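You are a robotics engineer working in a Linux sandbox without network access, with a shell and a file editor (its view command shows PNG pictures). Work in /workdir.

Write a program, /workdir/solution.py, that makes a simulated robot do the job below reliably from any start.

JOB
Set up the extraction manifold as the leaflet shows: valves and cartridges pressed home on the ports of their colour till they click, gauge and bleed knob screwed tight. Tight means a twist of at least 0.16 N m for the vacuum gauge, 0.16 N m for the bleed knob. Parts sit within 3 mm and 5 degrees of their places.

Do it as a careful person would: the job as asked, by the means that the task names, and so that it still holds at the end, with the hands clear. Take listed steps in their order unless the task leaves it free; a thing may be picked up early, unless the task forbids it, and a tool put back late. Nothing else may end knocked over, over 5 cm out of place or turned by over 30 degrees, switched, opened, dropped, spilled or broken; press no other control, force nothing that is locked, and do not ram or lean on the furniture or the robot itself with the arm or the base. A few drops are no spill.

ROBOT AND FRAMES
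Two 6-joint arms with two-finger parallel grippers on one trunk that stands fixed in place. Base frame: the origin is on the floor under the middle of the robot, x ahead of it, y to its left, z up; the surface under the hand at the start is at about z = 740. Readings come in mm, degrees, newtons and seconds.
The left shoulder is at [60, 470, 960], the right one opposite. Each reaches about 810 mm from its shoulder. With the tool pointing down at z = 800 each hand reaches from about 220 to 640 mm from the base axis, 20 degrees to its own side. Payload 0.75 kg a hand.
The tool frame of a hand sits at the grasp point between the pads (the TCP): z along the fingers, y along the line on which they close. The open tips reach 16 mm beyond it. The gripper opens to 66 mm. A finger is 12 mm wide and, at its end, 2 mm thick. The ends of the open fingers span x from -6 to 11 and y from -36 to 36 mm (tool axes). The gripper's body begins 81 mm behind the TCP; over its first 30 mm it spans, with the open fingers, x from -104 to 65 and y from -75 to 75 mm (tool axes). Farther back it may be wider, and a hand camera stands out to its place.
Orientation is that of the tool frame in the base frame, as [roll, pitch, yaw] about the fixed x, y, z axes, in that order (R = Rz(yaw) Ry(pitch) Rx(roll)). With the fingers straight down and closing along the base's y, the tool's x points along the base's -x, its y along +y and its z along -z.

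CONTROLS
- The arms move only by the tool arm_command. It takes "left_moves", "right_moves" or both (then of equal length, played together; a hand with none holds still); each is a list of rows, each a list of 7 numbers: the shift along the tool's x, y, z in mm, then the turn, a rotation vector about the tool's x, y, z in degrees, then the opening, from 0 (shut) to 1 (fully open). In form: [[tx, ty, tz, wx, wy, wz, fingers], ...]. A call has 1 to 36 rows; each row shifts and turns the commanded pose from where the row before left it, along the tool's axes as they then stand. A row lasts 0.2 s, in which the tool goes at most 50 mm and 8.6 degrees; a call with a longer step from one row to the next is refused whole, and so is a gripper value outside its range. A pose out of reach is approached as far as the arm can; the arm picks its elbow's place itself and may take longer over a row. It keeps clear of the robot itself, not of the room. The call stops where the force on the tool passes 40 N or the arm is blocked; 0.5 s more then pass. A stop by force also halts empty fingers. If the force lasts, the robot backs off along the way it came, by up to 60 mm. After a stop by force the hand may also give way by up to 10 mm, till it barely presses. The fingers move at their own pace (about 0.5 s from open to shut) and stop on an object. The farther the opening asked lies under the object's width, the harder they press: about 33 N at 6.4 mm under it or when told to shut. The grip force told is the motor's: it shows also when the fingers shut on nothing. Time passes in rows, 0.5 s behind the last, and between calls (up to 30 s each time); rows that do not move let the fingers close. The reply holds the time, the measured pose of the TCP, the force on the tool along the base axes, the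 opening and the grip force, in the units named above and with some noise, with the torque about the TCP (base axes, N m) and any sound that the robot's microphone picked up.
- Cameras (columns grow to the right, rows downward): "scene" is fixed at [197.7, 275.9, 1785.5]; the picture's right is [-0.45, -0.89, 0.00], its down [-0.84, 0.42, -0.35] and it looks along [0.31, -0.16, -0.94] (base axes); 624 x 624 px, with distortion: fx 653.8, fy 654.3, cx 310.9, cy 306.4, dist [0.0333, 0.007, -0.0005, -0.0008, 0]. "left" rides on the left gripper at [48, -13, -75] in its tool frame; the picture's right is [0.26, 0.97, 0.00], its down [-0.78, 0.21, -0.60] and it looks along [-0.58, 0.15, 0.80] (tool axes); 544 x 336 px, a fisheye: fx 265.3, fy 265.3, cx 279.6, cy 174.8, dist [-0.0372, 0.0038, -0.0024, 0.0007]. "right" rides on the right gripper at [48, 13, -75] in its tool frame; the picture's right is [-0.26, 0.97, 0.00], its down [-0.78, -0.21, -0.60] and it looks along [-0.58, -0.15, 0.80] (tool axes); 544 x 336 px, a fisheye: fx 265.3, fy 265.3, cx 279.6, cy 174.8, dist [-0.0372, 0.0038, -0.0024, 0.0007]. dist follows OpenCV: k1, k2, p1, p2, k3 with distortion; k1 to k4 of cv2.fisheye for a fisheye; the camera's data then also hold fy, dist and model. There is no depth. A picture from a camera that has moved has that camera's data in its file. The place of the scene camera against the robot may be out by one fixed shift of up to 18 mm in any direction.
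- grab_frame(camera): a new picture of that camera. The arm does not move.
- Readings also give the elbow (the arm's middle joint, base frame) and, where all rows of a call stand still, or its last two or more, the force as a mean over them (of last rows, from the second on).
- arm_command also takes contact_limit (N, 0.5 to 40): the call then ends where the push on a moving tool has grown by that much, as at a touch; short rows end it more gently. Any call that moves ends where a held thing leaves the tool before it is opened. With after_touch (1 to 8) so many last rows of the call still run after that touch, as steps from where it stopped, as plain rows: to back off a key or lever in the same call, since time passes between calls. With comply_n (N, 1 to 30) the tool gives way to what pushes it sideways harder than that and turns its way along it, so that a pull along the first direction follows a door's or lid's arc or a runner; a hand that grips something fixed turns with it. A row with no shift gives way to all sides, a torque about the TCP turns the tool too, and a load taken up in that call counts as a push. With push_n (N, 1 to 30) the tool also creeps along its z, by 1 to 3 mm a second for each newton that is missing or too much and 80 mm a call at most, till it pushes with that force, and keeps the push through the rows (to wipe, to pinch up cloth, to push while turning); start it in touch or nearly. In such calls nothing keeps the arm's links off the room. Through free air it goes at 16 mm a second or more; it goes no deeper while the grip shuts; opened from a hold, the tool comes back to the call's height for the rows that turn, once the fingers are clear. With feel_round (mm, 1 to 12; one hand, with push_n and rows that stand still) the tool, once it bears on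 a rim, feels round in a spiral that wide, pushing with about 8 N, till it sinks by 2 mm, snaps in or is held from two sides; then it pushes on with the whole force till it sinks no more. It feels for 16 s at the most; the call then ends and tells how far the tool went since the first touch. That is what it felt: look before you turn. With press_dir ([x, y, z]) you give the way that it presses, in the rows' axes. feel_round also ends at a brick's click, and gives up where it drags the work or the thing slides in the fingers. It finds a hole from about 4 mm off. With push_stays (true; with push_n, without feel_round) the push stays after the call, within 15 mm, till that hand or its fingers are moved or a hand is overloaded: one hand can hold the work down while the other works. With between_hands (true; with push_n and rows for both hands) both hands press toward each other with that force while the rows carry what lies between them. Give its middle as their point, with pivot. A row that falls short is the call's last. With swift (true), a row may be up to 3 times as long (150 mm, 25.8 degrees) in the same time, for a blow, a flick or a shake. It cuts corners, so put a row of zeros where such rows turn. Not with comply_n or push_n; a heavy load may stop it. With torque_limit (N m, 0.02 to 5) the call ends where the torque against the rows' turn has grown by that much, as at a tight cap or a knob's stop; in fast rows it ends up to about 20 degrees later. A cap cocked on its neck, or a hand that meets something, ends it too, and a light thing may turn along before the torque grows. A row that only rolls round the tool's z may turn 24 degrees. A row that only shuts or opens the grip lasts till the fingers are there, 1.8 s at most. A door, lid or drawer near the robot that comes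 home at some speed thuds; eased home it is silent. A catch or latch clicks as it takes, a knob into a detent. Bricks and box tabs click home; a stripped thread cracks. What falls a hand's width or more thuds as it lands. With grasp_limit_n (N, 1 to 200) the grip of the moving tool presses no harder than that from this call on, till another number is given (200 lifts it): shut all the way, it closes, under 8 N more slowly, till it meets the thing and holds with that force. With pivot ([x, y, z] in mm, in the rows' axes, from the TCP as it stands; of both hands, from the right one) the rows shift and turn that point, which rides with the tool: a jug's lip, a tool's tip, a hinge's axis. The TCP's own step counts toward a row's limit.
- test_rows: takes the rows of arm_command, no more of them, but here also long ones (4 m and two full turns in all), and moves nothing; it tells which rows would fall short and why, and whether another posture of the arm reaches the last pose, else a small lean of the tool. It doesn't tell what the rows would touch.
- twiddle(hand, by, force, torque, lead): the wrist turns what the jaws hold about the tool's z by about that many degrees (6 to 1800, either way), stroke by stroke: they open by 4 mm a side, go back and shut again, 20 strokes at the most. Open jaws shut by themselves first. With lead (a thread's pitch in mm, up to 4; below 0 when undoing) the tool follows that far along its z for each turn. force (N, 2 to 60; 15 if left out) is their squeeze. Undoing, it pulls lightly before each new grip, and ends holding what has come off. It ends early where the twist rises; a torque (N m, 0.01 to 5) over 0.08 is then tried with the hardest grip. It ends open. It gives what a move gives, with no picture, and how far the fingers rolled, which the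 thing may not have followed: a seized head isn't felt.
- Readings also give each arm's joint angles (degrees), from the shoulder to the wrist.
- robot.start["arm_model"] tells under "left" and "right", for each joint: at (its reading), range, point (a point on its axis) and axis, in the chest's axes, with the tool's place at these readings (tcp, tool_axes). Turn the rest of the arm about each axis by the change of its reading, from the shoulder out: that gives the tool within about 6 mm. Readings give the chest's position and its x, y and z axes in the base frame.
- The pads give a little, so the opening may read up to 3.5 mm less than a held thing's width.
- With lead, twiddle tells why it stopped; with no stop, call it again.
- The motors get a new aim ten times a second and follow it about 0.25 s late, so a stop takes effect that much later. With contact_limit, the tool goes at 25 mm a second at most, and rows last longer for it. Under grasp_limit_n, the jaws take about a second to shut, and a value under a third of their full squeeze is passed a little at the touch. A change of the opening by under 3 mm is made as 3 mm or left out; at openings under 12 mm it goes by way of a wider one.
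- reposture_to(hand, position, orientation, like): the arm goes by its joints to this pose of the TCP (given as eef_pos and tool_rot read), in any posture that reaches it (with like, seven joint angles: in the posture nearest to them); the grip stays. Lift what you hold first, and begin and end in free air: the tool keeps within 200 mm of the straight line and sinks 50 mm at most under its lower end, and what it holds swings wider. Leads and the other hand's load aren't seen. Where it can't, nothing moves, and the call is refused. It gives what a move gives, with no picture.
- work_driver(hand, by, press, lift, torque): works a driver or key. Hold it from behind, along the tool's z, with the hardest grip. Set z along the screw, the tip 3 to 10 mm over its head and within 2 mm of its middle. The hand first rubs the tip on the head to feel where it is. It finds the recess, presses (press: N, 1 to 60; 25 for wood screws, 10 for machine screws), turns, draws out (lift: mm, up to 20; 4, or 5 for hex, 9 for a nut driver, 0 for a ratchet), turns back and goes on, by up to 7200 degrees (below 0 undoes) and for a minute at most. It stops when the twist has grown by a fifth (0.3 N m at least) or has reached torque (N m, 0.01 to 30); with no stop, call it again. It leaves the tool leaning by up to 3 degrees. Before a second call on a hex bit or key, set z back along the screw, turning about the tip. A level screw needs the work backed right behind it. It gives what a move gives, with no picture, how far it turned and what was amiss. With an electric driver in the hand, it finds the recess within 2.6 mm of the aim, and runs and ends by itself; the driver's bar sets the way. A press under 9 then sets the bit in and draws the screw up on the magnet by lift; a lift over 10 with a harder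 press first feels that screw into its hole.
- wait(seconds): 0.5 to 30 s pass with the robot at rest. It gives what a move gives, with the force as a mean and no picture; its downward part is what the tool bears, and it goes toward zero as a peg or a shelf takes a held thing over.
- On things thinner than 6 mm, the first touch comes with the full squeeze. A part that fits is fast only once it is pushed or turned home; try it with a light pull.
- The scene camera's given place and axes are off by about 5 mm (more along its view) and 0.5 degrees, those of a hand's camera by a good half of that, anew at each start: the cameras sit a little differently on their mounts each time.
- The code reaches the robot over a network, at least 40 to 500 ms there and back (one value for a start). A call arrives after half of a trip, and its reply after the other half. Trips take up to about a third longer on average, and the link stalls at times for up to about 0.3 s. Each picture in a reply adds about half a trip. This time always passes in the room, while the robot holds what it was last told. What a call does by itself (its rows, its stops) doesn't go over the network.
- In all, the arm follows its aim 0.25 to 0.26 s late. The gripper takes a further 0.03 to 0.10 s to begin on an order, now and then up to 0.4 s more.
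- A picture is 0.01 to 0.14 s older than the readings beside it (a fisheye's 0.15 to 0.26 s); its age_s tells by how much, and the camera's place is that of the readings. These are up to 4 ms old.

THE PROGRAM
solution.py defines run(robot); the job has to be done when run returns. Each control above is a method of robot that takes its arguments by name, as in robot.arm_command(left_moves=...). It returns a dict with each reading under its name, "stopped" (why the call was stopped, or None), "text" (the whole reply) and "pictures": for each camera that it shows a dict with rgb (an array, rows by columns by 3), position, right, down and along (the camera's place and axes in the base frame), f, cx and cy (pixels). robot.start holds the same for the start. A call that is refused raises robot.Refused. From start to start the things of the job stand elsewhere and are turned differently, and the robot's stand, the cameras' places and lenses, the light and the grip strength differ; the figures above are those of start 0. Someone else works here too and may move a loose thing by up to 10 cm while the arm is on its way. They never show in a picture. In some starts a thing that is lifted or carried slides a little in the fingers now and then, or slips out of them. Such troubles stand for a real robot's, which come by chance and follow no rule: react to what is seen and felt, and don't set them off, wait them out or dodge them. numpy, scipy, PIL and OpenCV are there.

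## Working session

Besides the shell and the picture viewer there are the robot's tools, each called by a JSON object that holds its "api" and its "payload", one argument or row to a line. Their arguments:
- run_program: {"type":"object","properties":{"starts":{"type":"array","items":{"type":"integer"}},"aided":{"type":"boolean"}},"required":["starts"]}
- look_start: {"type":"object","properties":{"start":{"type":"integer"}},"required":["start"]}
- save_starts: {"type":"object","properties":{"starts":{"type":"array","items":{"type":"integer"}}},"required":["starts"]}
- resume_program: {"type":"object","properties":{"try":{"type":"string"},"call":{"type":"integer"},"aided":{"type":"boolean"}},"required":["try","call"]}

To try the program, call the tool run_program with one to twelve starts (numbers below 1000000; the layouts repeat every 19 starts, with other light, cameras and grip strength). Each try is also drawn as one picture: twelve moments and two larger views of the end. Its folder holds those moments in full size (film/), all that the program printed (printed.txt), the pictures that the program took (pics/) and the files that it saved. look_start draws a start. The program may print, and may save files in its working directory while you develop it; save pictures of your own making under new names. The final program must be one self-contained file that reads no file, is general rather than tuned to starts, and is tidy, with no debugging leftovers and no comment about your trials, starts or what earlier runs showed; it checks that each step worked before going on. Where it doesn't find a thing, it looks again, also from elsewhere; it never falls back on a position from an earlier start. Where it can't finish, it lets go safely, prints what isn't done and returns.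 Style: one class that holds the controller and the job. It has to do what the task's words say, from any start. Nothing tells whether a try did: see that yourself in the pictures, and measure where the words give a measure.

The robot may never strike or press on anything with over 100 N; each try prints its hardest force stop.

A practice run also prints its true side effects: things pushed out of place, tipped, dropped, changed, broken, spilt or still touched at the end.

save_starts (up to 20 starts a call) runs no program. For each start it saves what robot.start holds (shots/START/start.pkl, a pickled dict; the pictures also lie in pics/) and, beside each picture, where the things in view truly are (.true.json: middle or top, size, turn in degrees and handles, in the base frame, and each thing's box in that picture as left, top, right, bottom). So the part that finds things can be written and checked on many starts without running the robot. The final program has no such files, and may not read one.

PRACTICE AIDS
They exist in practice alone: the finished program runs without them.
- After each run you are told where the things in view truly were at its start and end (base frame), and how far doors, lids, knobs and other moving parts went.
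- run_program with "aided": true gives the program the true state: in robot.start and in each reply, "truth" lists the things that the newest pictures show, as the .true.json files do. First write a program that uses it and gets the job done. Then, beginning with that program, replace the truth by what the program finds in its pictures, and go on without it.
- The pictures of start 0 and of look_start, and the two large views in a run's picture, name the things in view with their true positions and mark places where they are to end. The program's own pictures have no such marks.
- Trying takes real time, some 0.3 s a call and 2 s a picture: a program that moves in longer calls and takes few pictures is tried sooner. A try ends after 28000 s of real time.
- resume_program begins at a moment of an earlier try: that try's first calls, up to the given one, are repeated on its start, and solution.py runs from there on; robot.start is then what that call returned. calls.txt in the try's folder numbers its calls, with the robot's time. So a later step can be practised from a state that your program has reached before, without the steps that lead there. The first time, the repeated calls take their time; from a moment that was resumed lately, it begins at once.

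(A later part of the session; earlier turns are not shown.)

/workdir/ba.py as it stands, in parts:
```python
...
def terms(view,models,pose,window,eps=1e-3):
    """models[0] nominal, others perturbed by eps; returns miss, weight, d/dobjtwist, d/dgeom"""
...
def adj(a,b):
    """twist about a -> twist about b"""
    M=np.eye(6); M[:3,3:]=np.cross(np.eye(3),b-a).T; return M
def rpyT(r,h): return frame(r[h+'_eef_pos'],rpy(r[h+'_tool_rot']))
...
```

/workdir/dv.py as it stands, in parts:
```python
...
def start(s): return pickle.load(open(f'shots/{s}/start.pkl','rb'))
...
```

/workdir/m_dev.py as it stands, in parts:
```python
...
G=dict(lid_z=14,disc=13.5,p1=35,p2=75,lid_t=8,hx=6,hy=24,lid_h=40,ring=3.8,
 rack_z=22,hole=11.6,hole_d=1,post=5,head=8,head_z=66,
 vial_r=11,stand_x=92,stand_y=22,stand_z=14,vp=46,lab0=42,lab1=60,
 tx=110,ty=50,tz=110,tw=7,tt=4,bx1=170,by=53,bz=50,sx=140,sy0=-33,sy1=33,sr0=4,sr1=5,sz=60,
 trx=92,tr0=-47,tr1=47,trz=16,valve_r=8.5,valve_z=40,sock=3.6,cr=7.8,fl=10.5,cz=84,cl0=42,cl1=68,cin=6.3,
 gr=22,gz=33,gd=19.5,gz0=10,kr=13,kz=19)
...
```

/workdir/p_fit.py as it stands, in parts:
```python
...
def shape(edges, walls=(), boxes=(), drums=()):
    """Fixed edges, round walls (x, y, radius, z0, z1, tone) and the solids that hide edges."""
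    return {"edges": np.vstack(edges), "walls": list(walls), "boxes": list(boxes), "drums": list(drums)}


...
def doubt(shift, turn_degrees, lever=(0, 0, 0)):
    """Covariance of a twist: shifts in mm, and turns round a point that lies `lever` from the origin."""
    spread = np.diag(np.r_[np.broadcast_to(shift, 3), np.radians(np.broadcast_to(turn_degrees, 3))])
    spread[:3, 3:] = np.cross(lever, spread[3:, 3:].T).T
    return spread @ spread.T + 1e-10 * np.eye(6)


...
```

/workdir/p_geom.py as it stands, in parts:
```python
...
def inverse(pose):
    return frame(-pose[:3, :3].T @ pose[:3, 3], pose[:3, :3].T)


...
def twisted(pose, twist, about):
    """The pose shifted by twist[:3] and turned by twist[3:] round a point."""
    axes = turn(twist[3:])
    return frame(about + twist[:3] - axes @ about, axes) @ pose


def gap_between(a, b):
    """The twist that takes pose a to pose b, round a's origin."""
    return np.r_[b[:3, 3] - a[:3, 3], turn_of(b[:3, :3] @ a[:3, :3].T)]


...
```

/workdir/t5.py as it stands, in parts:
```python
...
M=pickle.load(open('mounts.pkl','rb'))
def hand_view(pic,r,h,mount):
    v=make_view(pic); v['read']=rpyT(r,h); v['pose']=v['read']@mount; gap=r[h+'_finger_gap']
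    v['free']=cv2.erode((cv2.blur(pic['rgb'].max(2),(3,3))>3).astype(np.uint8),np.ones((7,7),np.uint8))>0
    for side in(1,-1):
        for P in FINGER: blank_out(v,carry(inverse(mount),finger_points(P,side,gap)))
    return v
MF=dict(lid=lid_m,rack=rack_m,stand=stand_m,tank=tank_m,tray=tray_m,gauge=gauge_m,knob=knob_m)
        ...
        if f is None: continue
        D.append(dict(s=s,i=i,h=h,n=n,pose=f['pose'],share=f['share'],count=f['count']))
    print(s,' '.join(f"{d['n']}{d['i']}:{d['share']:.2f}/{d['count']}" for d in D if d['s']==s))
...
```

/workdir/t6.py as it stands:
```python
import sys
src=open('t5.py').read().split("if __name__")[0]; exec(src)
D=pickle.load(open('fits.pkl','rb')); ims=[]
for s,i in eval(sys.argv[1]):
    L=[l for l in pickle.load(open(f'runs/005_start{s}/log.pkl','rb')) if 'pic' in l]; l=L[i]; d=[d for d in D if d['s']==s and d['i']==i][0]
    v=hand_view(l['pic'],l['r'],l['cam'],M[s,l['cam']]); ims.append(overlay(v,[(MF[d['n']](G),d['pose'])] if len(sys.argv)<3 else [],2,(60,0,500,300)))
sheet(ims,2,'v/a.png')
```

View /workdir/v/a.png

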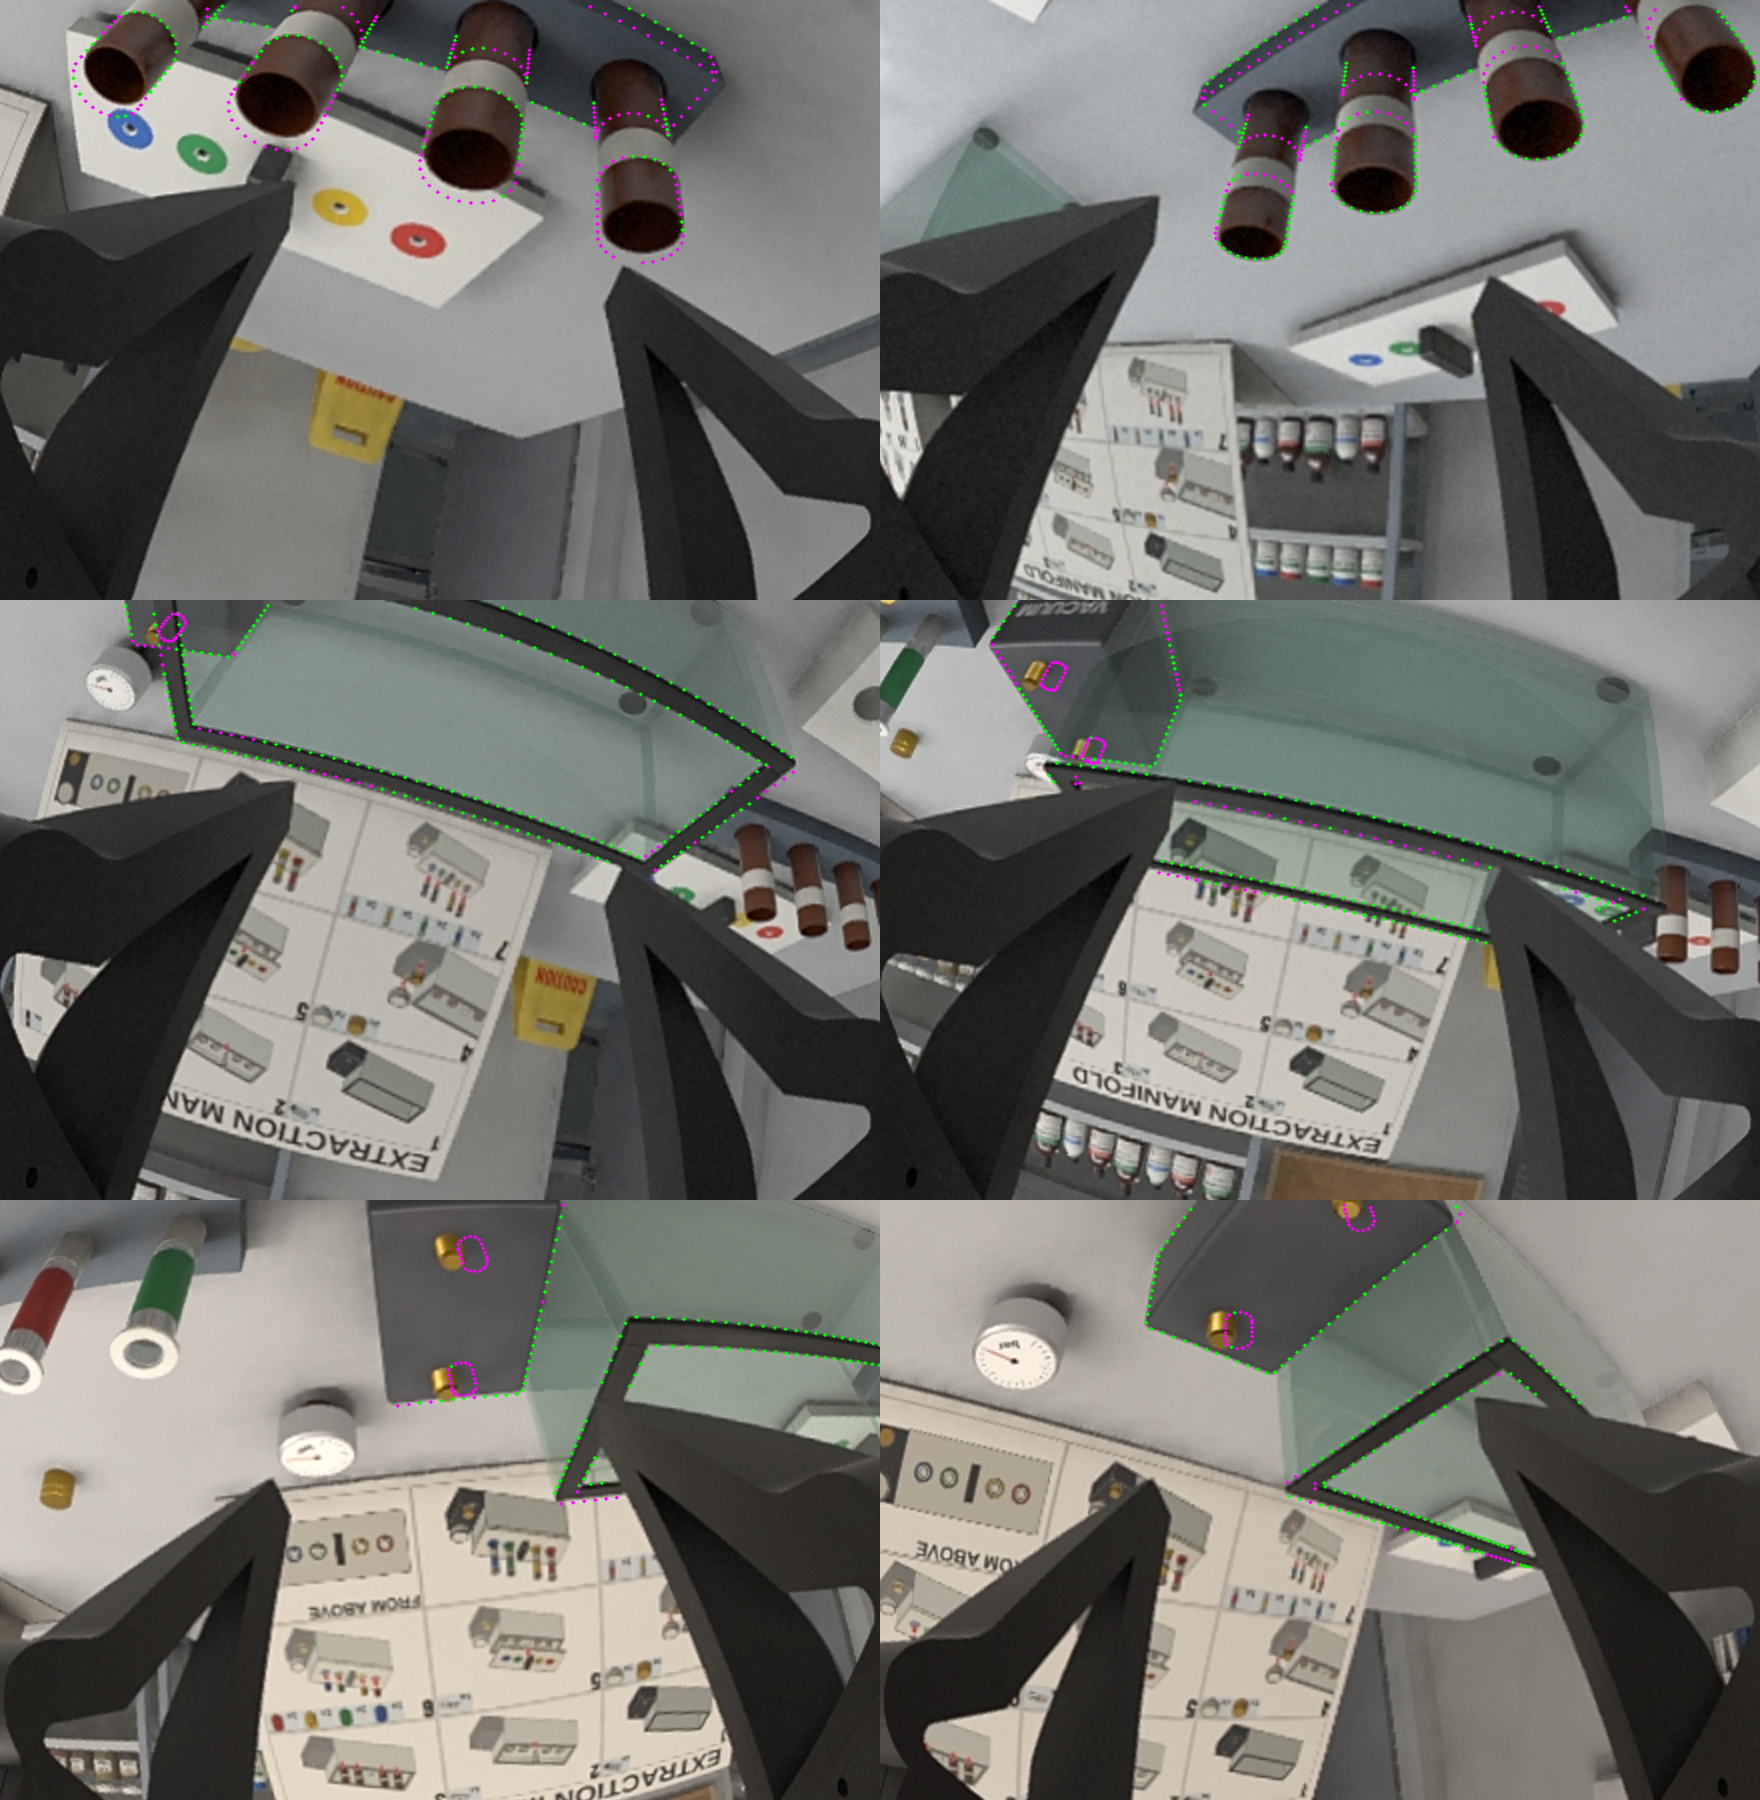

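```bash
cd /workdir && sed -i 's/sx=140,/sx=146,/; s/lab0=42,lab1=60/lab0=44,lab1=58/' m_dev.py && cat > t7.py <<'EOF'
import sys
exec(open('t5.py').read().split("if __name__")[0])
import os
if os.path.exists('G.pkl'): G.update(pickle.load(open('G.pkl','rb')))
D=pickle.load(open('fits.pkl','rb'))
LL={s:[l for l in pickle.load(open(f'runs/005_start{s}/log.pkl','rb')) if 'pic' in l] for s in set(d['s'] for d in D)}
KEYS=dict(lid='disc p1 p2 hx hy lid_h ring'.split(),rack='hole hole_d head p1 p2 rack_z'.split(),stand='vial_r stand_x stand_y stand_z lab0 lab1'.split(),
 tank='ty tw tt bx1 by bz sx sy0 sy1 sr0 sr1 sz tz'.split(),tray='trx tr0 tr1 trz valve_r valve_z sock cr fl cl0 cl1 cin vb'.split())
G.setdefault('vb',16)
for n in sys.argv[1].split(','):
    ds=[d for d in D if d['n']==n and d['share']>float(sys.argv[2])]
    for d in ds: l=LL[d['s']][d['i']]; d['v']=hand_view(l['pic'],l['r'],l['cam'],M[d['s'],l['cam']])
    keys=KEYS[n]
    for win in eval(sys.argv[3]):
        ms=[MF[n](G)]+[MF[n]({**G,k:G[k]+1e-3}) for k in keys]
        H=np.eye(len(keys))*.1; b=np.zeros(len(keys)); back=[]; sh=[]
        for d in ds:
            miss,w,J,Jg,s_=terms(d['v'],ms,d['pose'],win); sh.append(s_); d['share']=s_
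            A=J.T@(J*w[:,None])+np.linalg.inv(doubt(10,3)); B=J.T@(Jg*w[:,None]); c=J.T@(w*miss); Ai=np.linalg.inv(A)
            H+=Jg.T@(Jg*w[:,None])-B.T@Ai@B; b+=Jg.T@(w*miss)-B.T@Ai@c; back.append((Ai,B,c))
        dg=np.linalg.solve(H,b)
        for k,x in zip(keys,dg): G[k]=float(G[k]+x)
        for d,(Ai,B,c) in zip(ds,back): d['pose']=twisted(d['pose'],Ai@(c-B@dg),d['pose'][:3,3])
    print(n,len(ds),np.mean(sh).round(2),{k:round(G[k],2) for k in keys})
    for d in ds: del d['v']
pickle.dump(G,open('G.pkl','wb')); pickle.dump(D,open('fits.pkl','wb'))
EOF
cat >> m_dev.py <<'EOF'
import os,pickle
if os.path.exists('G.pkl'): G.update(pickle.load(open('G.pkl','rb')))
EOF
time python3 t7.py lid,rack,tank,tray 0.6 "(4,4,3,3,2,2,1.5,1.5)"; python3 t7.py stand 0.3 "(10,10,8,8,6,6,4,4,3,3,2,2,1.5,1.5)"; python3 t6.py "[(1,9),(2,10),(1,15),(1,21),(1,26),(1,27)]"
```

```text
lid 15 0.99 {'disc': 13.25, 'p1': 35.05, 'p2': 75.14, 'hx': 6.39, 'hy': 24.54, 'lid_h': 35.31, 'ring': 4.55}
rack 20 0.93 {'hole': 11.62, 'hole_d': 1.49, 'head': 7.92, 'p1': 35.03, 'p2': 75.08, 'rack_z': 23.74}
tank 69 0.89 {'ty': 49.3, 'tw': 8.24, 'tt': 1.92, 'bx1': 170.33, 'by': 50.67, 'bz': 47.68, 'sx': 146.46, 'sy0': -34.4, 'sy1': 34.03, 'sr0': 3.62, 'sr1': 4.46, 'sz': 58.55, 'tz': 105.37}
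tray 24 0.94 {'trx': 89.99, 'tr0': -47.18, 'tr1': 47.28, 'trz': 17.56, 'valve_r': 8.2, 'valve_z': 39.94, 'sock': 2.64, 'cr': 7.77, 'fl': 10.41, 'cl0': 42.24, 'cl1': 72.78, 'cin': 5.9, 'vb': 19.27}
stand 24 0.87 {'vial_r': 10.72, 'stand_x': 95.3, 'stand_y': 20.84, 'stand_z': 17.71, 'lab0': 51.84, 'lab1': 64.25}
real	0m11.226s
user	0m11.241s
sys	0m0.162s
```

View /workdir/v/a.png

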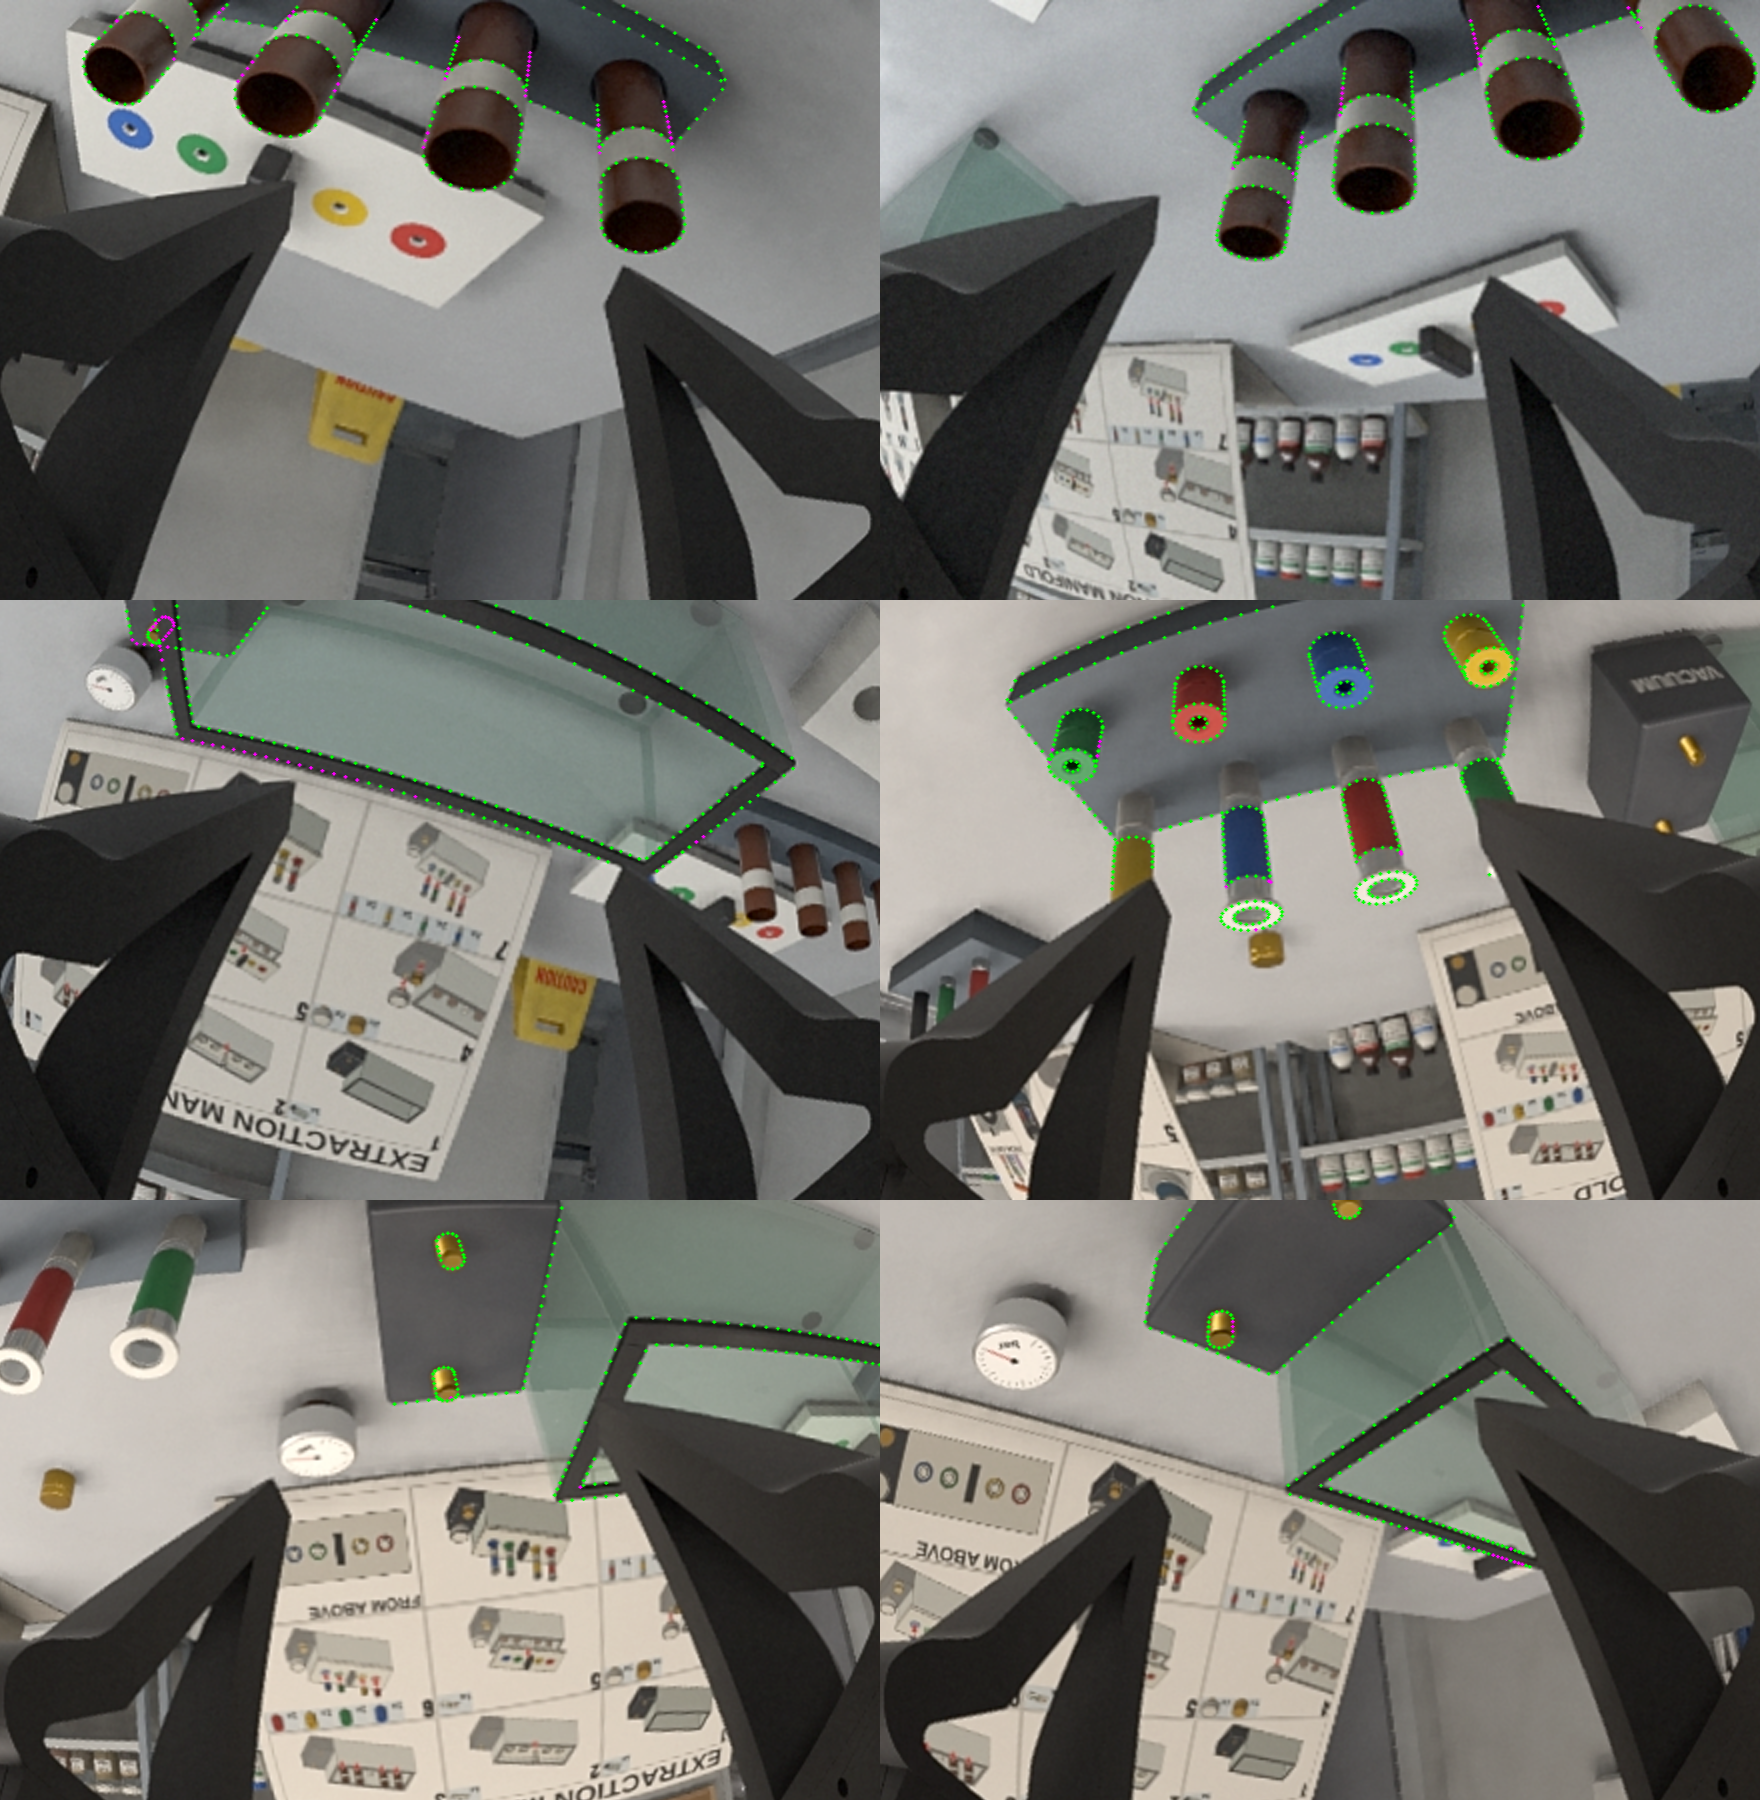

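```bash
cd /workdir && sed -i "s/share=f\['share'\],count=f\['count'\])/share=f['share'],count=f['count'],W=f['weight'],cam=v['pose'],r=l['r'],P=P[n])/" t5.py && python3 t5.py | cut -c1-420 && cat > t8.py <<'EOF'
exec(open('t5.py').read().split("if __name__")[0])
D=[d for d in pickle.load(open('fits.pkl','rb')) if d['share']>.7]
for s in(1,5):
  for d in D:
    if d['s']!=s: continue
    E=d['P']@inverse(d['pose']); T=rpyT(d['r'],d['h']); e=gap_between(T,E@T)
    print(s,d['h'],d['n'],d['i'],np.array(d['r'][d['h']+'_joint angles'])[J6],'err',e[:3],np.degrees(e[3:]))
EOF
python3 t8.py
```

```text
1 rack5:0.89/164 rack6:0.97/170 rack7:0.90/164 stand8:0.85/301 stand9:0.84/237 stand10:0.84/260 lid11:1.00/248 lid12:1.00/178 tank13:0.90/160 tank14:0.81/232 tank15:0.82/198 tank16:0.89/157 tank17:0.79/204 tank18:0.79/202 tray20:0.95/615 tray21:0.97/497 tray22:0.97/528 tank25:0.97/207 tank26:0.98/184 tank27:0.93/185 tank28:0.90/205 tank29:0.95/164 tank30:0.94/256
2 rack5:0.91/181 rack6:0.93/177 rack7:0.91/134 stand8:0.88/321 stand9:0.90/274 stand10:0.90/263 lid11:0.99/253 lid12:1.00/171 tank13:0.81/186 tank14:0.82/235 tank15:0.89/236 tank16:0.88/143 tank17:0.79/246 tank18:0.82/209 tray20:0.94/538 tray21:0.94/479 tray22:0.95/577 tank25:0.97/194 tank26:0.98/178 tank27:0.98/205 tank28:0.96/221 tank29:0.95/181 tank30:0.94/244
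3 rack5:0.94/169 rack6:0.94/168 rack7:0.93/171 stand8:0.89/315 stand9:0.92/280 stand10:0.91/294 lid11:0.99/268 lid12:1.00/247 tank13:0.94/162 tank14:0.54/156 tank15:0.45/124 tank16:0.67/153 tank17:0.32/114 tank18:0.42/116 tray20:0.94/547 tray21:0.95/482 tray22:0.95/503 tank25:0.99/181 tank26:0.97/140 tank27:0.98/191 tank28:0.98/233 tank29:0.93/202 tank30:0.88/249
5 rack5:0.95/186 rack6:0.93/179 rack7:0.93/186 stand8:0.82/294 stand9:0.86/268 stand10:0.87/235 lid11:0.98/258 lid12:0.99/216 tank13:0.88/172 tank14:0.78/223 tank15:0.90/251 tank16:0.88/177 tank17:0.80/254 tank18:0.73/196 tray20:0.94/536 tray21:0.91/480 tray22:0.90/565 tank25:0.99/200 tank26:0.56/111 tank27:1.00/218 tank28:0.95/229 tank29:0.72/138 tank30:0.37/103
8 rack5:0.94/186 rack6:0.92/172 rack7:0.90/152 stand8:0.89/332 stand9:0.90/281 stand10:0.90/269 lid11:0.99/250 lid12:0.99/193 tank13:0.81/185 tank14:0.80/238 tank15:0.90/231 tank16:0.88/175 tank17:0.84/218 tank18:0.58/170 tray20:0.97/561 tray21:0.96/500 tray22:0.96/522 tank25:0.97/186 tank26:0.99/160 tank27:0.96/192 tank28:0.98/235 tank29:0.97/208 tank30:0.92/233
9 rack5:0.94/171 rack6:0.93/172 rack7:0.91/164 stand8:0.88/310 stand9:0.97/299 stand10:0.91/302 lid11:0.97/259 lid12:0.99/187 tank13:0.98/138 tank14:0.80/208 tank15:0.77/212 tank16:0.52/123 tank17:0.80/226 tank18:0.73/155 tray20:0.94/551 tray21:0.95/471 tray22:0.95/568 tank25:0.99/201 tank26:0.93/156 tank27:0.94/195 tank28:0.95/215 tank29:0.75/141 tank30:0.89/189
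12 rack5:0.91/172 rack6:0.37/73 rack7:0.42/70 stand8:0.89/324 stand9:0.90/271 stand10:0.90/284 lid11:0.95/246 lid12:1.00/170 tank13:0.85/207 tank14:0.79/252 tank15:0.89/233 tank16:0.85/150 tank17:0.80/208 tank18:0.48/137 tray20:0.94/530 tray21:0.91/449 tray22:0.92/527 tank25:0.97/203 tank26:0.54/99 tank27:0.94/193 tank28:0.96/214 tank29:0.73/122 tank30:0.81/180
16 rack5:0.92/171 rack6:0.56/105 rack7:0.49/101 stand8:0.89/330 stand9:0.43/134 stand10:0.44/141 lid11:0.99/253 lid12:0.73/157 tank13:0.73/183 tank14:0.89/291 tank15:0.42/118 tank16:0.39/96 tank17:0.33/90 tank18:0.36/111 tray20:0.92/591 tray21:0.90/475 tray22:0.92/497 tank25:0.97/193 tank26:0.98/171 tank27:0.98/197 tank28:0.95/214 tank29:0.88/170 tank30:0.87/188
1 left rack 5 [ 21.   13.9 102.5   0.6  63.4   1.2] err [-1.23 -0.15 -5.13] [-1.54  0.09  2.94]
1 left rack 6 [ 26.   13.6 119.5 -27.3  27.6  53.4] err [-0.75  1.81 -5.91] [-1.84  0.04  3.18]
1 left rack 7 [ 12.1  10.4 117.7  20.4  39.  -52.3] err [-0.23  0.42 -5.06] [-1.68  0.03  3.13]
1 left stand 8 [13.1 25.8 85.7 -0.2 53.4  3.3] err [1.04 1.21 1.61] [-1.87  0.76  2.53]
1 left stand 9 [ 15.4  27.   96.8 -25.1  31.3  46.5] err [0.48 3.15 0.31] [-2.29  0.44  2.54]
1 left stand 10 [ 10.6  26.9  95.2  23.6  32.7 -41.3] err [2.05 2.66 2.05] [-2.18  1.11  2.5 ]
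1 left lid 11 [14.  33.5 74.2 -1.8 42.6  5.1] err [-1.32  1.81 -3.64] [-2.38  0.12  2.75]
1 left lid 12 [ 16.   39.3  69.8 -15.5  38.8  27.9] err [-1.56  2.   -4.22] [-2.37 -0.08  2.79]
1 left tank 13 [ 30.1  21.4  84.4   4.2  55.7 -11.1] err [ 7.83 -0.38  6.48] [-2.14  0.97  2.61]
1 left tank 14 [39.2 27.2 77.2  1.  50.7 -1.2] err [ 7.   -3.09  5.75] [-1.76  0.81  2.72]
1 left tank 15 [ 51.6  33.9  71.3 -32.4  55.7  65.6] err [ 6.6  -4.01  2.62] [-1.95  0.6   2.68]
1 left tank 16 [44.3 36.6 70.7  0.7 32.8 -1.1] err [ 7.61 -2.15  6.52] [-1.82  1.46  2.66]
1 left tank 17 [ 58.8  29.6  93.1 -56.   39.9  87.6] err [3.85 2.01 4.2 ] [-2.25  1.38  2.59]
1 left tank 18 [ 43.1  16.3 114.7 -58.1  11.   66.9] err [ 6.87 -0.54  3.71] [-1.83  1.14  3.39]
1 right tray 20 [35.3 19.2 94.7  0.  65.9 15.5] err [-0.95  4.98  0.75] [ 0.48 -2.14  2.83]
1 right tray 21 [ 46.5  17.  112.8 -40.9  40.8  88.9] err [-4.04  9.09  2.02] [-0.13 -0.75  3.52]
1 right tray 22 [ 30.1  12.4 122.6  18.6  16.7 -26.6] err [-1.6   3.73  3.22] [-0.58 -2.78  2.45]
1 right tank 25 [38.8 31.  78.1  0.4 56.7 -1.7] err [ 4.89 -6.22  6.25] [ 0.76 -2.13  3.16]
1 right tank 26 [ 46.6  32.   82.1 -25.6  43.3  52. ] err [ 1.82 -0.76  5.98] [ 0.23 -1.87  3.47]
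1 right tank 27 [ 37.6  34.   77.7  10.   39.3 -18.7] err [ 5.18 -5.24  6.28] [ 0.28 -2.65  2.63]
1 right tank 28 [44.6 32.3 77.8  4.9 37.4 -8.4] err [ 2.52 -3.37  7.83] [ 0.59 -2.8   2.59]
1 right tank 29 [49.2 33.  78.2  2.3 19.1 -3.1] err [ 0.49 -1.28  7.72] [ 0.21 -3.51  2.13]
1 right tank 30 [ 55.5  23.9 105.6 -77.2  19.8  93.4] err [-7.69  0.43  3.41] [-0.14 -1.12  3.68]
5 left rack 5 [ 38.6   7.5 111.6   0.6  60.7  18.7] err [ 1.65 -2.08 -4.16] [-0.31 -2.1  -3.45]
5 left rack 6 [ 40.8   7.4 129.6 -21.3  21.   37.4] err [-4.91 -8.24 -2.31] [-0.08 -2.31 -4.09]
5 left rack 7 [ 31.6   1.9 129.2  12.7  31.8 -28.2] err [-1.53 -2.27 -4.03] [ 0.33 -3.33 -3.19]
5 left stand 8 [15.5 19.9 95.5 -0.8 49.9  5.8] err [-0.02 -3.01  4.3 ] [ 1.71 -2.21 -3.43]
5 left stand 9 [ 21.3  25.2 100.3 -36.   40.9  78.5] err [-1.18 -8.91  4.18] [ 1.03 -1.12 -4.49]
5 left stand 10 [ 12.3  22.  104.6  25.2  28.8 -41.9] err [-2.49 -1.72  3.17] [ 2.23 -2.67 -2.84]
5 left lid 11 [ 9.8 43.3 57.4  1.2 49.4 -0.7] err [-2.83 -3.54  0.43] [ 2.41 -2.64 -2.62]
5 left lid 12 [  7.5  49.1  52.1  10.1  45.7 -16.1] err [-3.6  -3.53 -0.36] [ 2.65 -2.83 -2.25]
5 left tank 13 [ 29.9  22.2  83.2   4.7  56.3 -11.6] err [ 5.85 -4.98  8.78] [ 1.05 -2.95 -2.5 ]
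5 left tank 14 [38.9 27.4 76.7  1.  51.4 -1.3] err [ 3.64 -9.43  7.89] [ 1.12 -3.69 -2.31]
5 left tank 15 [ 51.6  34.5  70.5 -32.5  56.3  65.5] err [  1.07 -15.71   8.09] [ 1.01 -2.82 -3.29]
5 left tank 16 [44.4 36.5 71.1  0.4 32.6 -0.5] err [  0.93 -10.78   9.17] [ 0.84 -3.8  -2.24]
5 left tank 17 [ 59.2  29.8  92.7 -55.7  40.3  87.5] err [ -3.32 -16.61   5.39] [ 0.71 -1.91 -4.09]
5 left tank 18 [ 43.5  15.8 115.2 -59.2  11.2  68.5] err [-5.74 -6.74  5.51] [ 0.38 -1.94 -4.83]
5 right tray 20 [ 36.1  10.1 107.5   0.5  62.1  16.2] err [ 4.25 -3.57  0.6 ] [-4.56 -0.96  4.88]
5 right tray 21 [ 43.6   6.3 131.3 -41.6  21.6  65.9] err [3.47 3.07 1.04] [-4.63 -1.9   5.21]
5 right tray 22 [ 30.8   4.4 134.1  21.7  13.5 -29.2] err [-4.03  4.8  -3.32] [-3.85 -0.38  6.28]
5 right tank 25 [39.  29.4 79.1  0.2 56.5 -0.9] err [  7.16 -12.21   2.83] [-4.5  -1.81  4.43]
5 right tank 27 [ 37.7  34.1  77.    9.8  39.9 -18.5] err [ 5.35 -8.17 -1.54] [-4.51 -1.71  4.71]
5 right tank 28 [44.6 32.4 77.6  5.3 37.5 -8.5] err [ 4.53 -5.88 -2.21] [-4.74 -2.52  4.06]
5 right tank 29 [49.2 32.7 78.2  1.6 19.2 -2.1] err [ 0.21 11.39  8.9 ] [-3.7   0.55  4.99]
```

```bash
cd /workdir && cat > t9.py <<'EOF'
import sys
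exec(open('t5.py').read().split("if __name__")[0])
D=[d for d in pickle.load(open('fits.pkl','rb')) if d['share']>.78]
KS={(s,h):Kin(start(s)['arm_model'][h]) for s in set(d['s'] for d in D) for h in('left','right')}
def feats(d,kinds):
    k=KS[d['s'],d['h']]; q=np.radians(np.array(d['r'][d['h']+'_joint angles'])[J6]); p,R,J,A,P=k.fk(q,True)
    T=rpyT(d['r'],d['h']); p=T[:3,3]; own=[];pr=[];sh=[]
    if 'joint' in kinds: own+=list(J.T); pr+=[np.radians(4)]*6
    if 'base' in kinds: own+=list(adj(P[1],p).T); pr+=[30]*3+[.1]*3
    if 'tool' in kinds: own+=list(np.kron(np.eye(2),R).T); pr+=[5]*3+[.1]*3
    if 'toolr' in kinds: own+=list(np.kron(np.eye(2),R).T[3:]); pr+=[np.radians(.3)]*3
    if 'tcp' in kinds: own+=list(np.eye(6)); pr+=[10]*3+[.1]*3
    if 'gain' in kinds: own+=list((J*(q-np.radians([30,25,90,0,40,0]))).T); pr+=[.03]*6
    if 'lin' in kinds: own+=[np.r_[np.eye(3)[i]*(p-[480,0,880])[j],0,0,0] for i in range(3) for j in range(3)]; pr+=[.03]*9
    # gravity torques: unit masses at elbow, wrist, hand
    for m in (P[2],P[4],p-100*R[:,2]):
        pass
    tau=np.array([sum(w*A[i]@np.cross(m-P[i],[0,0,-9.81e-3]) for m,w,last in((P[2],1.0,1),(P[4],.7,3),(p-100*R[:,2],.9,5)) if i<=last) for i in range(6)])
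    if 'sag' in kinds: sh+=list((J*tau).T[1:5])
    if 'sagown' in kinds: own+=list((J*tau).T[1:5]); pr+=[.01]*4
    return np.array(own).T,np.array(pr),np.array(sh).reshape(-1,6).T
def solve(kinds,show=False):
    idx={}; pri=[]
    def ix(key,p):
        if key not in idx: idx[key]=np.arange(len(pri),len(pri)+len(p)); pri.extend(p)
        return idx[key]
    rows=[]
    for d in D:
        own,pr,sh=feats(d,kinds); T=rpyT(d['r'],d['h']); p=T[:3,3]; o=d['pose'][:3,3]; P=d['P']
        E=P@inverse(d['pose']); e=gap_between(T,E@T)
        C=np.linalg.inv(d['W']+np.eye(6)*1e-6); A_=adj(o,p); C=A_@C@A_.T*2+doubt(.15,.04)
        Ao=adj(P[:3,3],(E@T)[:3,3])
        i1=ix(('arm',d['s'],d['h']),pr); i2=ix(('obj',d['s'],d['n']),[30,30,.1] if d['n']=='tank' else [.3,.3,.005]); i3=ix(('z',d['n']),[10 if d['n'] in('tank','lid') else 1]); i4=ix('sag',[.02]*sh.shape[1]); i5=ix(('scale',d['n']),[.03])
        A=np.hstack([own,-Ao[:,[0,1,5]],-Ao[:,[2]],sh,-np.r_[(E@d['cam'])[:3,3]-P[:3,3],0,0,0][:,None]])
        rows.append((np.r_[i1,i2,i3,i4,i5].astype(int),A,e,np.linalg.inv(C)))
    H=np.diag(1/np.array(pri)**2); b=np.zeros(len(pri))
    for i,A,e,W in rows: H[np.ix_(i,i)]+=A.T@W@A; b[i]+=A.T@W@e
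    x=np.linalg.solve(H,b); res=np.array([e-A@x[i] for i,A,e,W in rows]); chi=np.array([r@row[3]@r for r,row in zip(res,rows)])
    print(kinds,'chi',chi.mean().round(1),np.median(chi).round(1),'rms',res[:,:3].std(0),np.degrees(res[:,3:]).std(0))
    if show:
        for k,i in idx.items():
            if k[0]=='arm': print(k,np.where(np.array(pri)[i]<.5,np.degrees(x[i]),x[i]))
            elif k[0]!='obj' or k[2]=='tank': print(k,np.round(x[i]*(100 if k[0]=='scale' or k=='sag' else 1),3))
    return res
if __name__=='__main__':
  for kinds in(['joint'],['tcp'],['joint','sag'],['joint','base'],['joint','tcp'],['joint','base','sag'],['joint','tcp','sag'],['joint','base','sag','tool'],['joint','base','sag','tool','tcp'],['joint','base','sag','tool','tcp','gain'],['joint','base','sagown','toolr']): solve(kinds)
EOF
python3 t9.py
```

```text
['joint'] chi 24.9 13.7 rms [1.16 1.26 0.88] [0.28 0.4  0.23]
['tcp'] chi 422.3 187.8 rms [2.75 2.8  2.43] [0.67 0.86 0.64]
['joint', 'sag'] chi 23.5 14.1 rms [1.13 1.26 0.9 ] [0.28 0.4  0.23]
['joint', 'base'] chi 11.3 6.5 rms [0.89 1.14 0.64] [0.24 0.3  0.2 ]
['joint', 'tcp'] chi 11.3 6.7 rms [0.85 1.09 0.69] [0.23 0.3  0.2 ]
['joint', 'base', 'sag'] chi 10.6 5.9 rms [0.88 1.17 0.65] [0.24 0.3  0.2 ]
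['joint', 'tcp', 'sag'] chi 10.6 5.8 rms [0.85 1.13 0.67] [0.23 0.3  0.2 ]
['joint', 'base', 'sag', 'tool'] chi 8.5 4.1 rms [0.89 1.11 0.59] [0.2  0.29 0.19]
['joint', 'base', 'sag', 'tool', 'tcp'] chi 7.7 3.7 rms [0.83 1.08 0.6 ] [0.21 0.28 0.18]
['joint', 'base', 'sag', 'tool', 'tcp', 'gain'] chi 5.7 3.1 rms [0.81 0.96 0.64] [0.19 0.3  0.18]
['joint', 'base', 'sagown', 'toolr'] chi 8.5 4.5 rms [0.91 1.09 0.61] [0.2  0.29 0.18]
```

```bash
cd /workdir && cat > t10.py <<'EOF'
exec(open('t9.py').read().split("\nif __name__=='__main__':\n  for kinds")[0])
res=solve(['joint','sag'],True)
for d,r in zip(D,res):
    if d['s'] in(1,2): print(d['s'],d['h'],d['n'],d['i'],r[:3],np.degrees(r[3:]))
EOF
python3 t10.py
```

```text
['joint', 'sag'] chi 23.5 14.1 rms [1.13 1.26 0.9 ] [0.28 0.4  0.23]
('arm', 1, 'left') [-0.55 -0.06  0.28  1.35  0.14  2.09]
('z', 'rack') [5.49]
sag [ 0.04 -0.22  0.51  0.33]
('scale', 'rack') [-0.43]
('z', 'stand') [-0.47]
('scale', 'stand') [-0.8]
('z', 'lid') [4.6]
('scale', 'lid') [-1.32]
('obj', 1, 'tank') [-8.69  5.64  0.  ]
('z', 'tank') [-0.41]
('scale', 'tank') [-2.23]
('arm', 1, 'right') [ 0.85 -0.54  1.01 -0.82 -1.78 -1.78]
('z', 'tray') [-1.27]
('scale', 'tray') [-0.03]
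('arm', 2, 'left') [ 0.91 -1.25  2.26 -1.4  -4.   -0.08]
('obj', 2, 'tank') [-6.36  6.6  -0.01]
('arm', 2, 'right') [ 0.39  0.14  0.31 -0.98 -0.49 -1.44]
('arm', 3, 'left') [ 0.33  0.71 -0.68 -2.01  2.08 -2.81]
('obj', 3, 'tank') [-10.41   5.03  -0.  ]
('arm', 3, 'right') [ 0.17  0.3  -0.12 -0.8   1.03  2.04]
('arm', 5, 'left') [ 0.97 -0.73  1.39 -1.87 -2.1  -1.6 ]
('obj', 5, 'tank') [-8.19  4.23 -0.01]
('arm', 5, 'right') [ 1.09  0.72 -0.5  -4.3   1.49 -1.66]
('arm', 8, 'left') [-1.13 -0.09  0.4   2.72  0.19 -0.02]
('obj', 8, 'tank') [-8.25  3.55 -0.01]
('arm', 8, 'right') [-1.06  0.55 -0.48  1.41  2.13 -2.19]
('arm', 9, 'left') [ 0.95  0.21 -0.03 -3.03  0.48 -1.73]
('obj', 9, 'tank') [-9.05  2.17 -0.  ]
('arm', 9, 'right') [ 0.18  0.36 -0.11 -1.92  1.52 -1.51]
('arm', 12, 'left') [-0.86 -0.9   1.53  2.72 -1.54  1.44]
('obj', 12, 'tank') [-8.68  4.61 -0.  ]
('arm', 12, 'right') [ 0.03 -0.05  0.56 -0.76  0.24 -3.62]
('arm', 16, 'left') [-1.05 -0.32  0.71  2.81 -0.33  3.74]
('obj', 16, 'tank') [-8.21  4.86 -0.  ]
('arm', 16, 'right') [ 0.03  0.03  0.21 -0.25  0.41 -0.39]
1 left rack 5 [-1.04  1.16 -0.92] [-0.42 -0.39 -0.2 ]
1 left rack 6 [-0.35  0.27 -0.26] [-0.13 -0.4  -0.17]
1 left rack 7 [-1.26  0.22 -1.29] [-0.24 -0.81 -0.05]
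1 left stand 8 [ 0.64  0.23 -0.57] [-0.12  0.3  -0.08]
1 left stand 9 [ 0.41  0.31 -0.25] [-0.21  0.25 -0.22]
1 left stand 10 [ 0.71  0.37 -0.35] [-0.23  0.19 -0.03]
1 left lid 11 [-0.8   0.31 -1.44] [-0.14 -0.49 -0.11]
1 left lid 12 [-1.08 -0.08 -0.76] [ 0.03 -0.5  -0.07]
1 left tank 13 [-0.43  1.1  -0.47] [-0.53 -0.15 -0.15]
1 left tank 14 [-1.16 -0.06 -0.51] [-0.12 -0.64  0.06]
1 left tank 15 [-0.48 -0.05 -0.67] [ 0.08 -0.52  0.06]
1 left tank 16 [-2.01  1.43  1.63] [-0.02 -0.46  0.23]
1 left tank 17 [-2.76  4.23  2.3 ] [-0.2   0.15 -0.23]
1 left tank 18 [-1.61 -0.98 -0.22] [ 0.13 -0.22  0.43]
1 right tray 20 [-1.15 -0.33 -0.84] [ 0.14 -0.36  0.11]
1 right tray 21 [-0.5   0.17 -0.28] [-0.23 -0.25  0.01]
1 right tray 22 [-0.21 -0.26 -0.38] [ 0.21 -0.46  0.09]
1 right tank 25 [-0.36 -2.23 -0.82] [ 0.7  -0.1   0.44]
1 right tank 26 [-0.51 -0.82 -1.55] [ 0.35 -0.44  0.2 ]
1 right tank 27 [ 0.05 -1.55 -1.23] [ 0.62 -0.19  0.32]
1 right tank 28 [-0.64 -1.14 -0.59] [ 0.7  -0.36  0.2 ]
1 right tank 29 [-0.25 -0.52 -2.15] [ 0.42 -0.85  0.01]
1 right tank 30 [-1.13  0.31 -0.95] [ 0.53 -0.75 -0.06]
2 left rack 5 [-2.71  0.03  0.34] [ 0.06 -0.93 -0.18]
2 left rack 6 [-2.71 -1.41  0.95] [ 0.16 -0.75 -0.16]
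2 left rack 7 [-0.27  0.91  3.2 ] [ 0.04 -0.02  0.04]
2 left stand 8 [-0.76  0.14  0.59] [ 0.11 -0.23  0.01]
2 left stand 9 [-1.41 -0.46  0.54] [ 0.12 -0.17 -0.05]
2 left stand 10 [-0.71  0.24  0.76] [-0.02 -0.47 -0.02]
2 left lid 11 [-2.5  -0.07 -1.24] [ 0.42 -1.04 -0.2 ]
2 left lid 12 [-5.06  0.11 -1.28] [ 0.43 -0.79 -0.29]
2 left tank 13 [-0.48  1.17 -0.02] [-0.48 -0.72 -0.2 ]
2 left tank 14 [-2.3  -1.12 -1.39] [ 0.23 -1.19  0.08]
2 left tank 15 [-2.39 -1.19 -2.2 ] [ 0.38 -1.21  0.15]
2 left tank 16 [-3.68  0.76 -0.42] [ 0.08 -0.97  0.14]
2 left tank 17 [-0.9  -2.42 -1.93] [ 0.19 -1.16  0.2 ]
2 left tank 18 [-0.11 -1.78 -1.54] [ 0.18 -1.04  0.01]
2 right tray 20 [-0.3   1.17  0.41] [-0.54  0.06 -0.23]
2 right tray 21 [-0.06  0.3   0.46] [-0.39  0.09 -0.27]
2 right tray 22 [-0.22  0.83  0.72] [-0.44  0.15 -0.2 ]
2 right tank 25 [ 0.97 -0.12  0.93] [0.02 0.36 0.09]
2 right tank 26 [-0.04  0.12 -0.36] [ 0.    0.14 -0.11]
2 right tank 27 [1.05 0.15 0.4 ] [-0.01  0.33 -0.04]
2 right tank 28 [ 0.29  1.46 -0.95] [-0.25 -0.13 -0.44]
2 right tank 29 [ 0.33  2.12 -1.01] [-0.5  -0.29 -0.67]
2 right tank 30 [-1.59  0.93 -0.62] [ 0.09 -0.2  -0.21]
```

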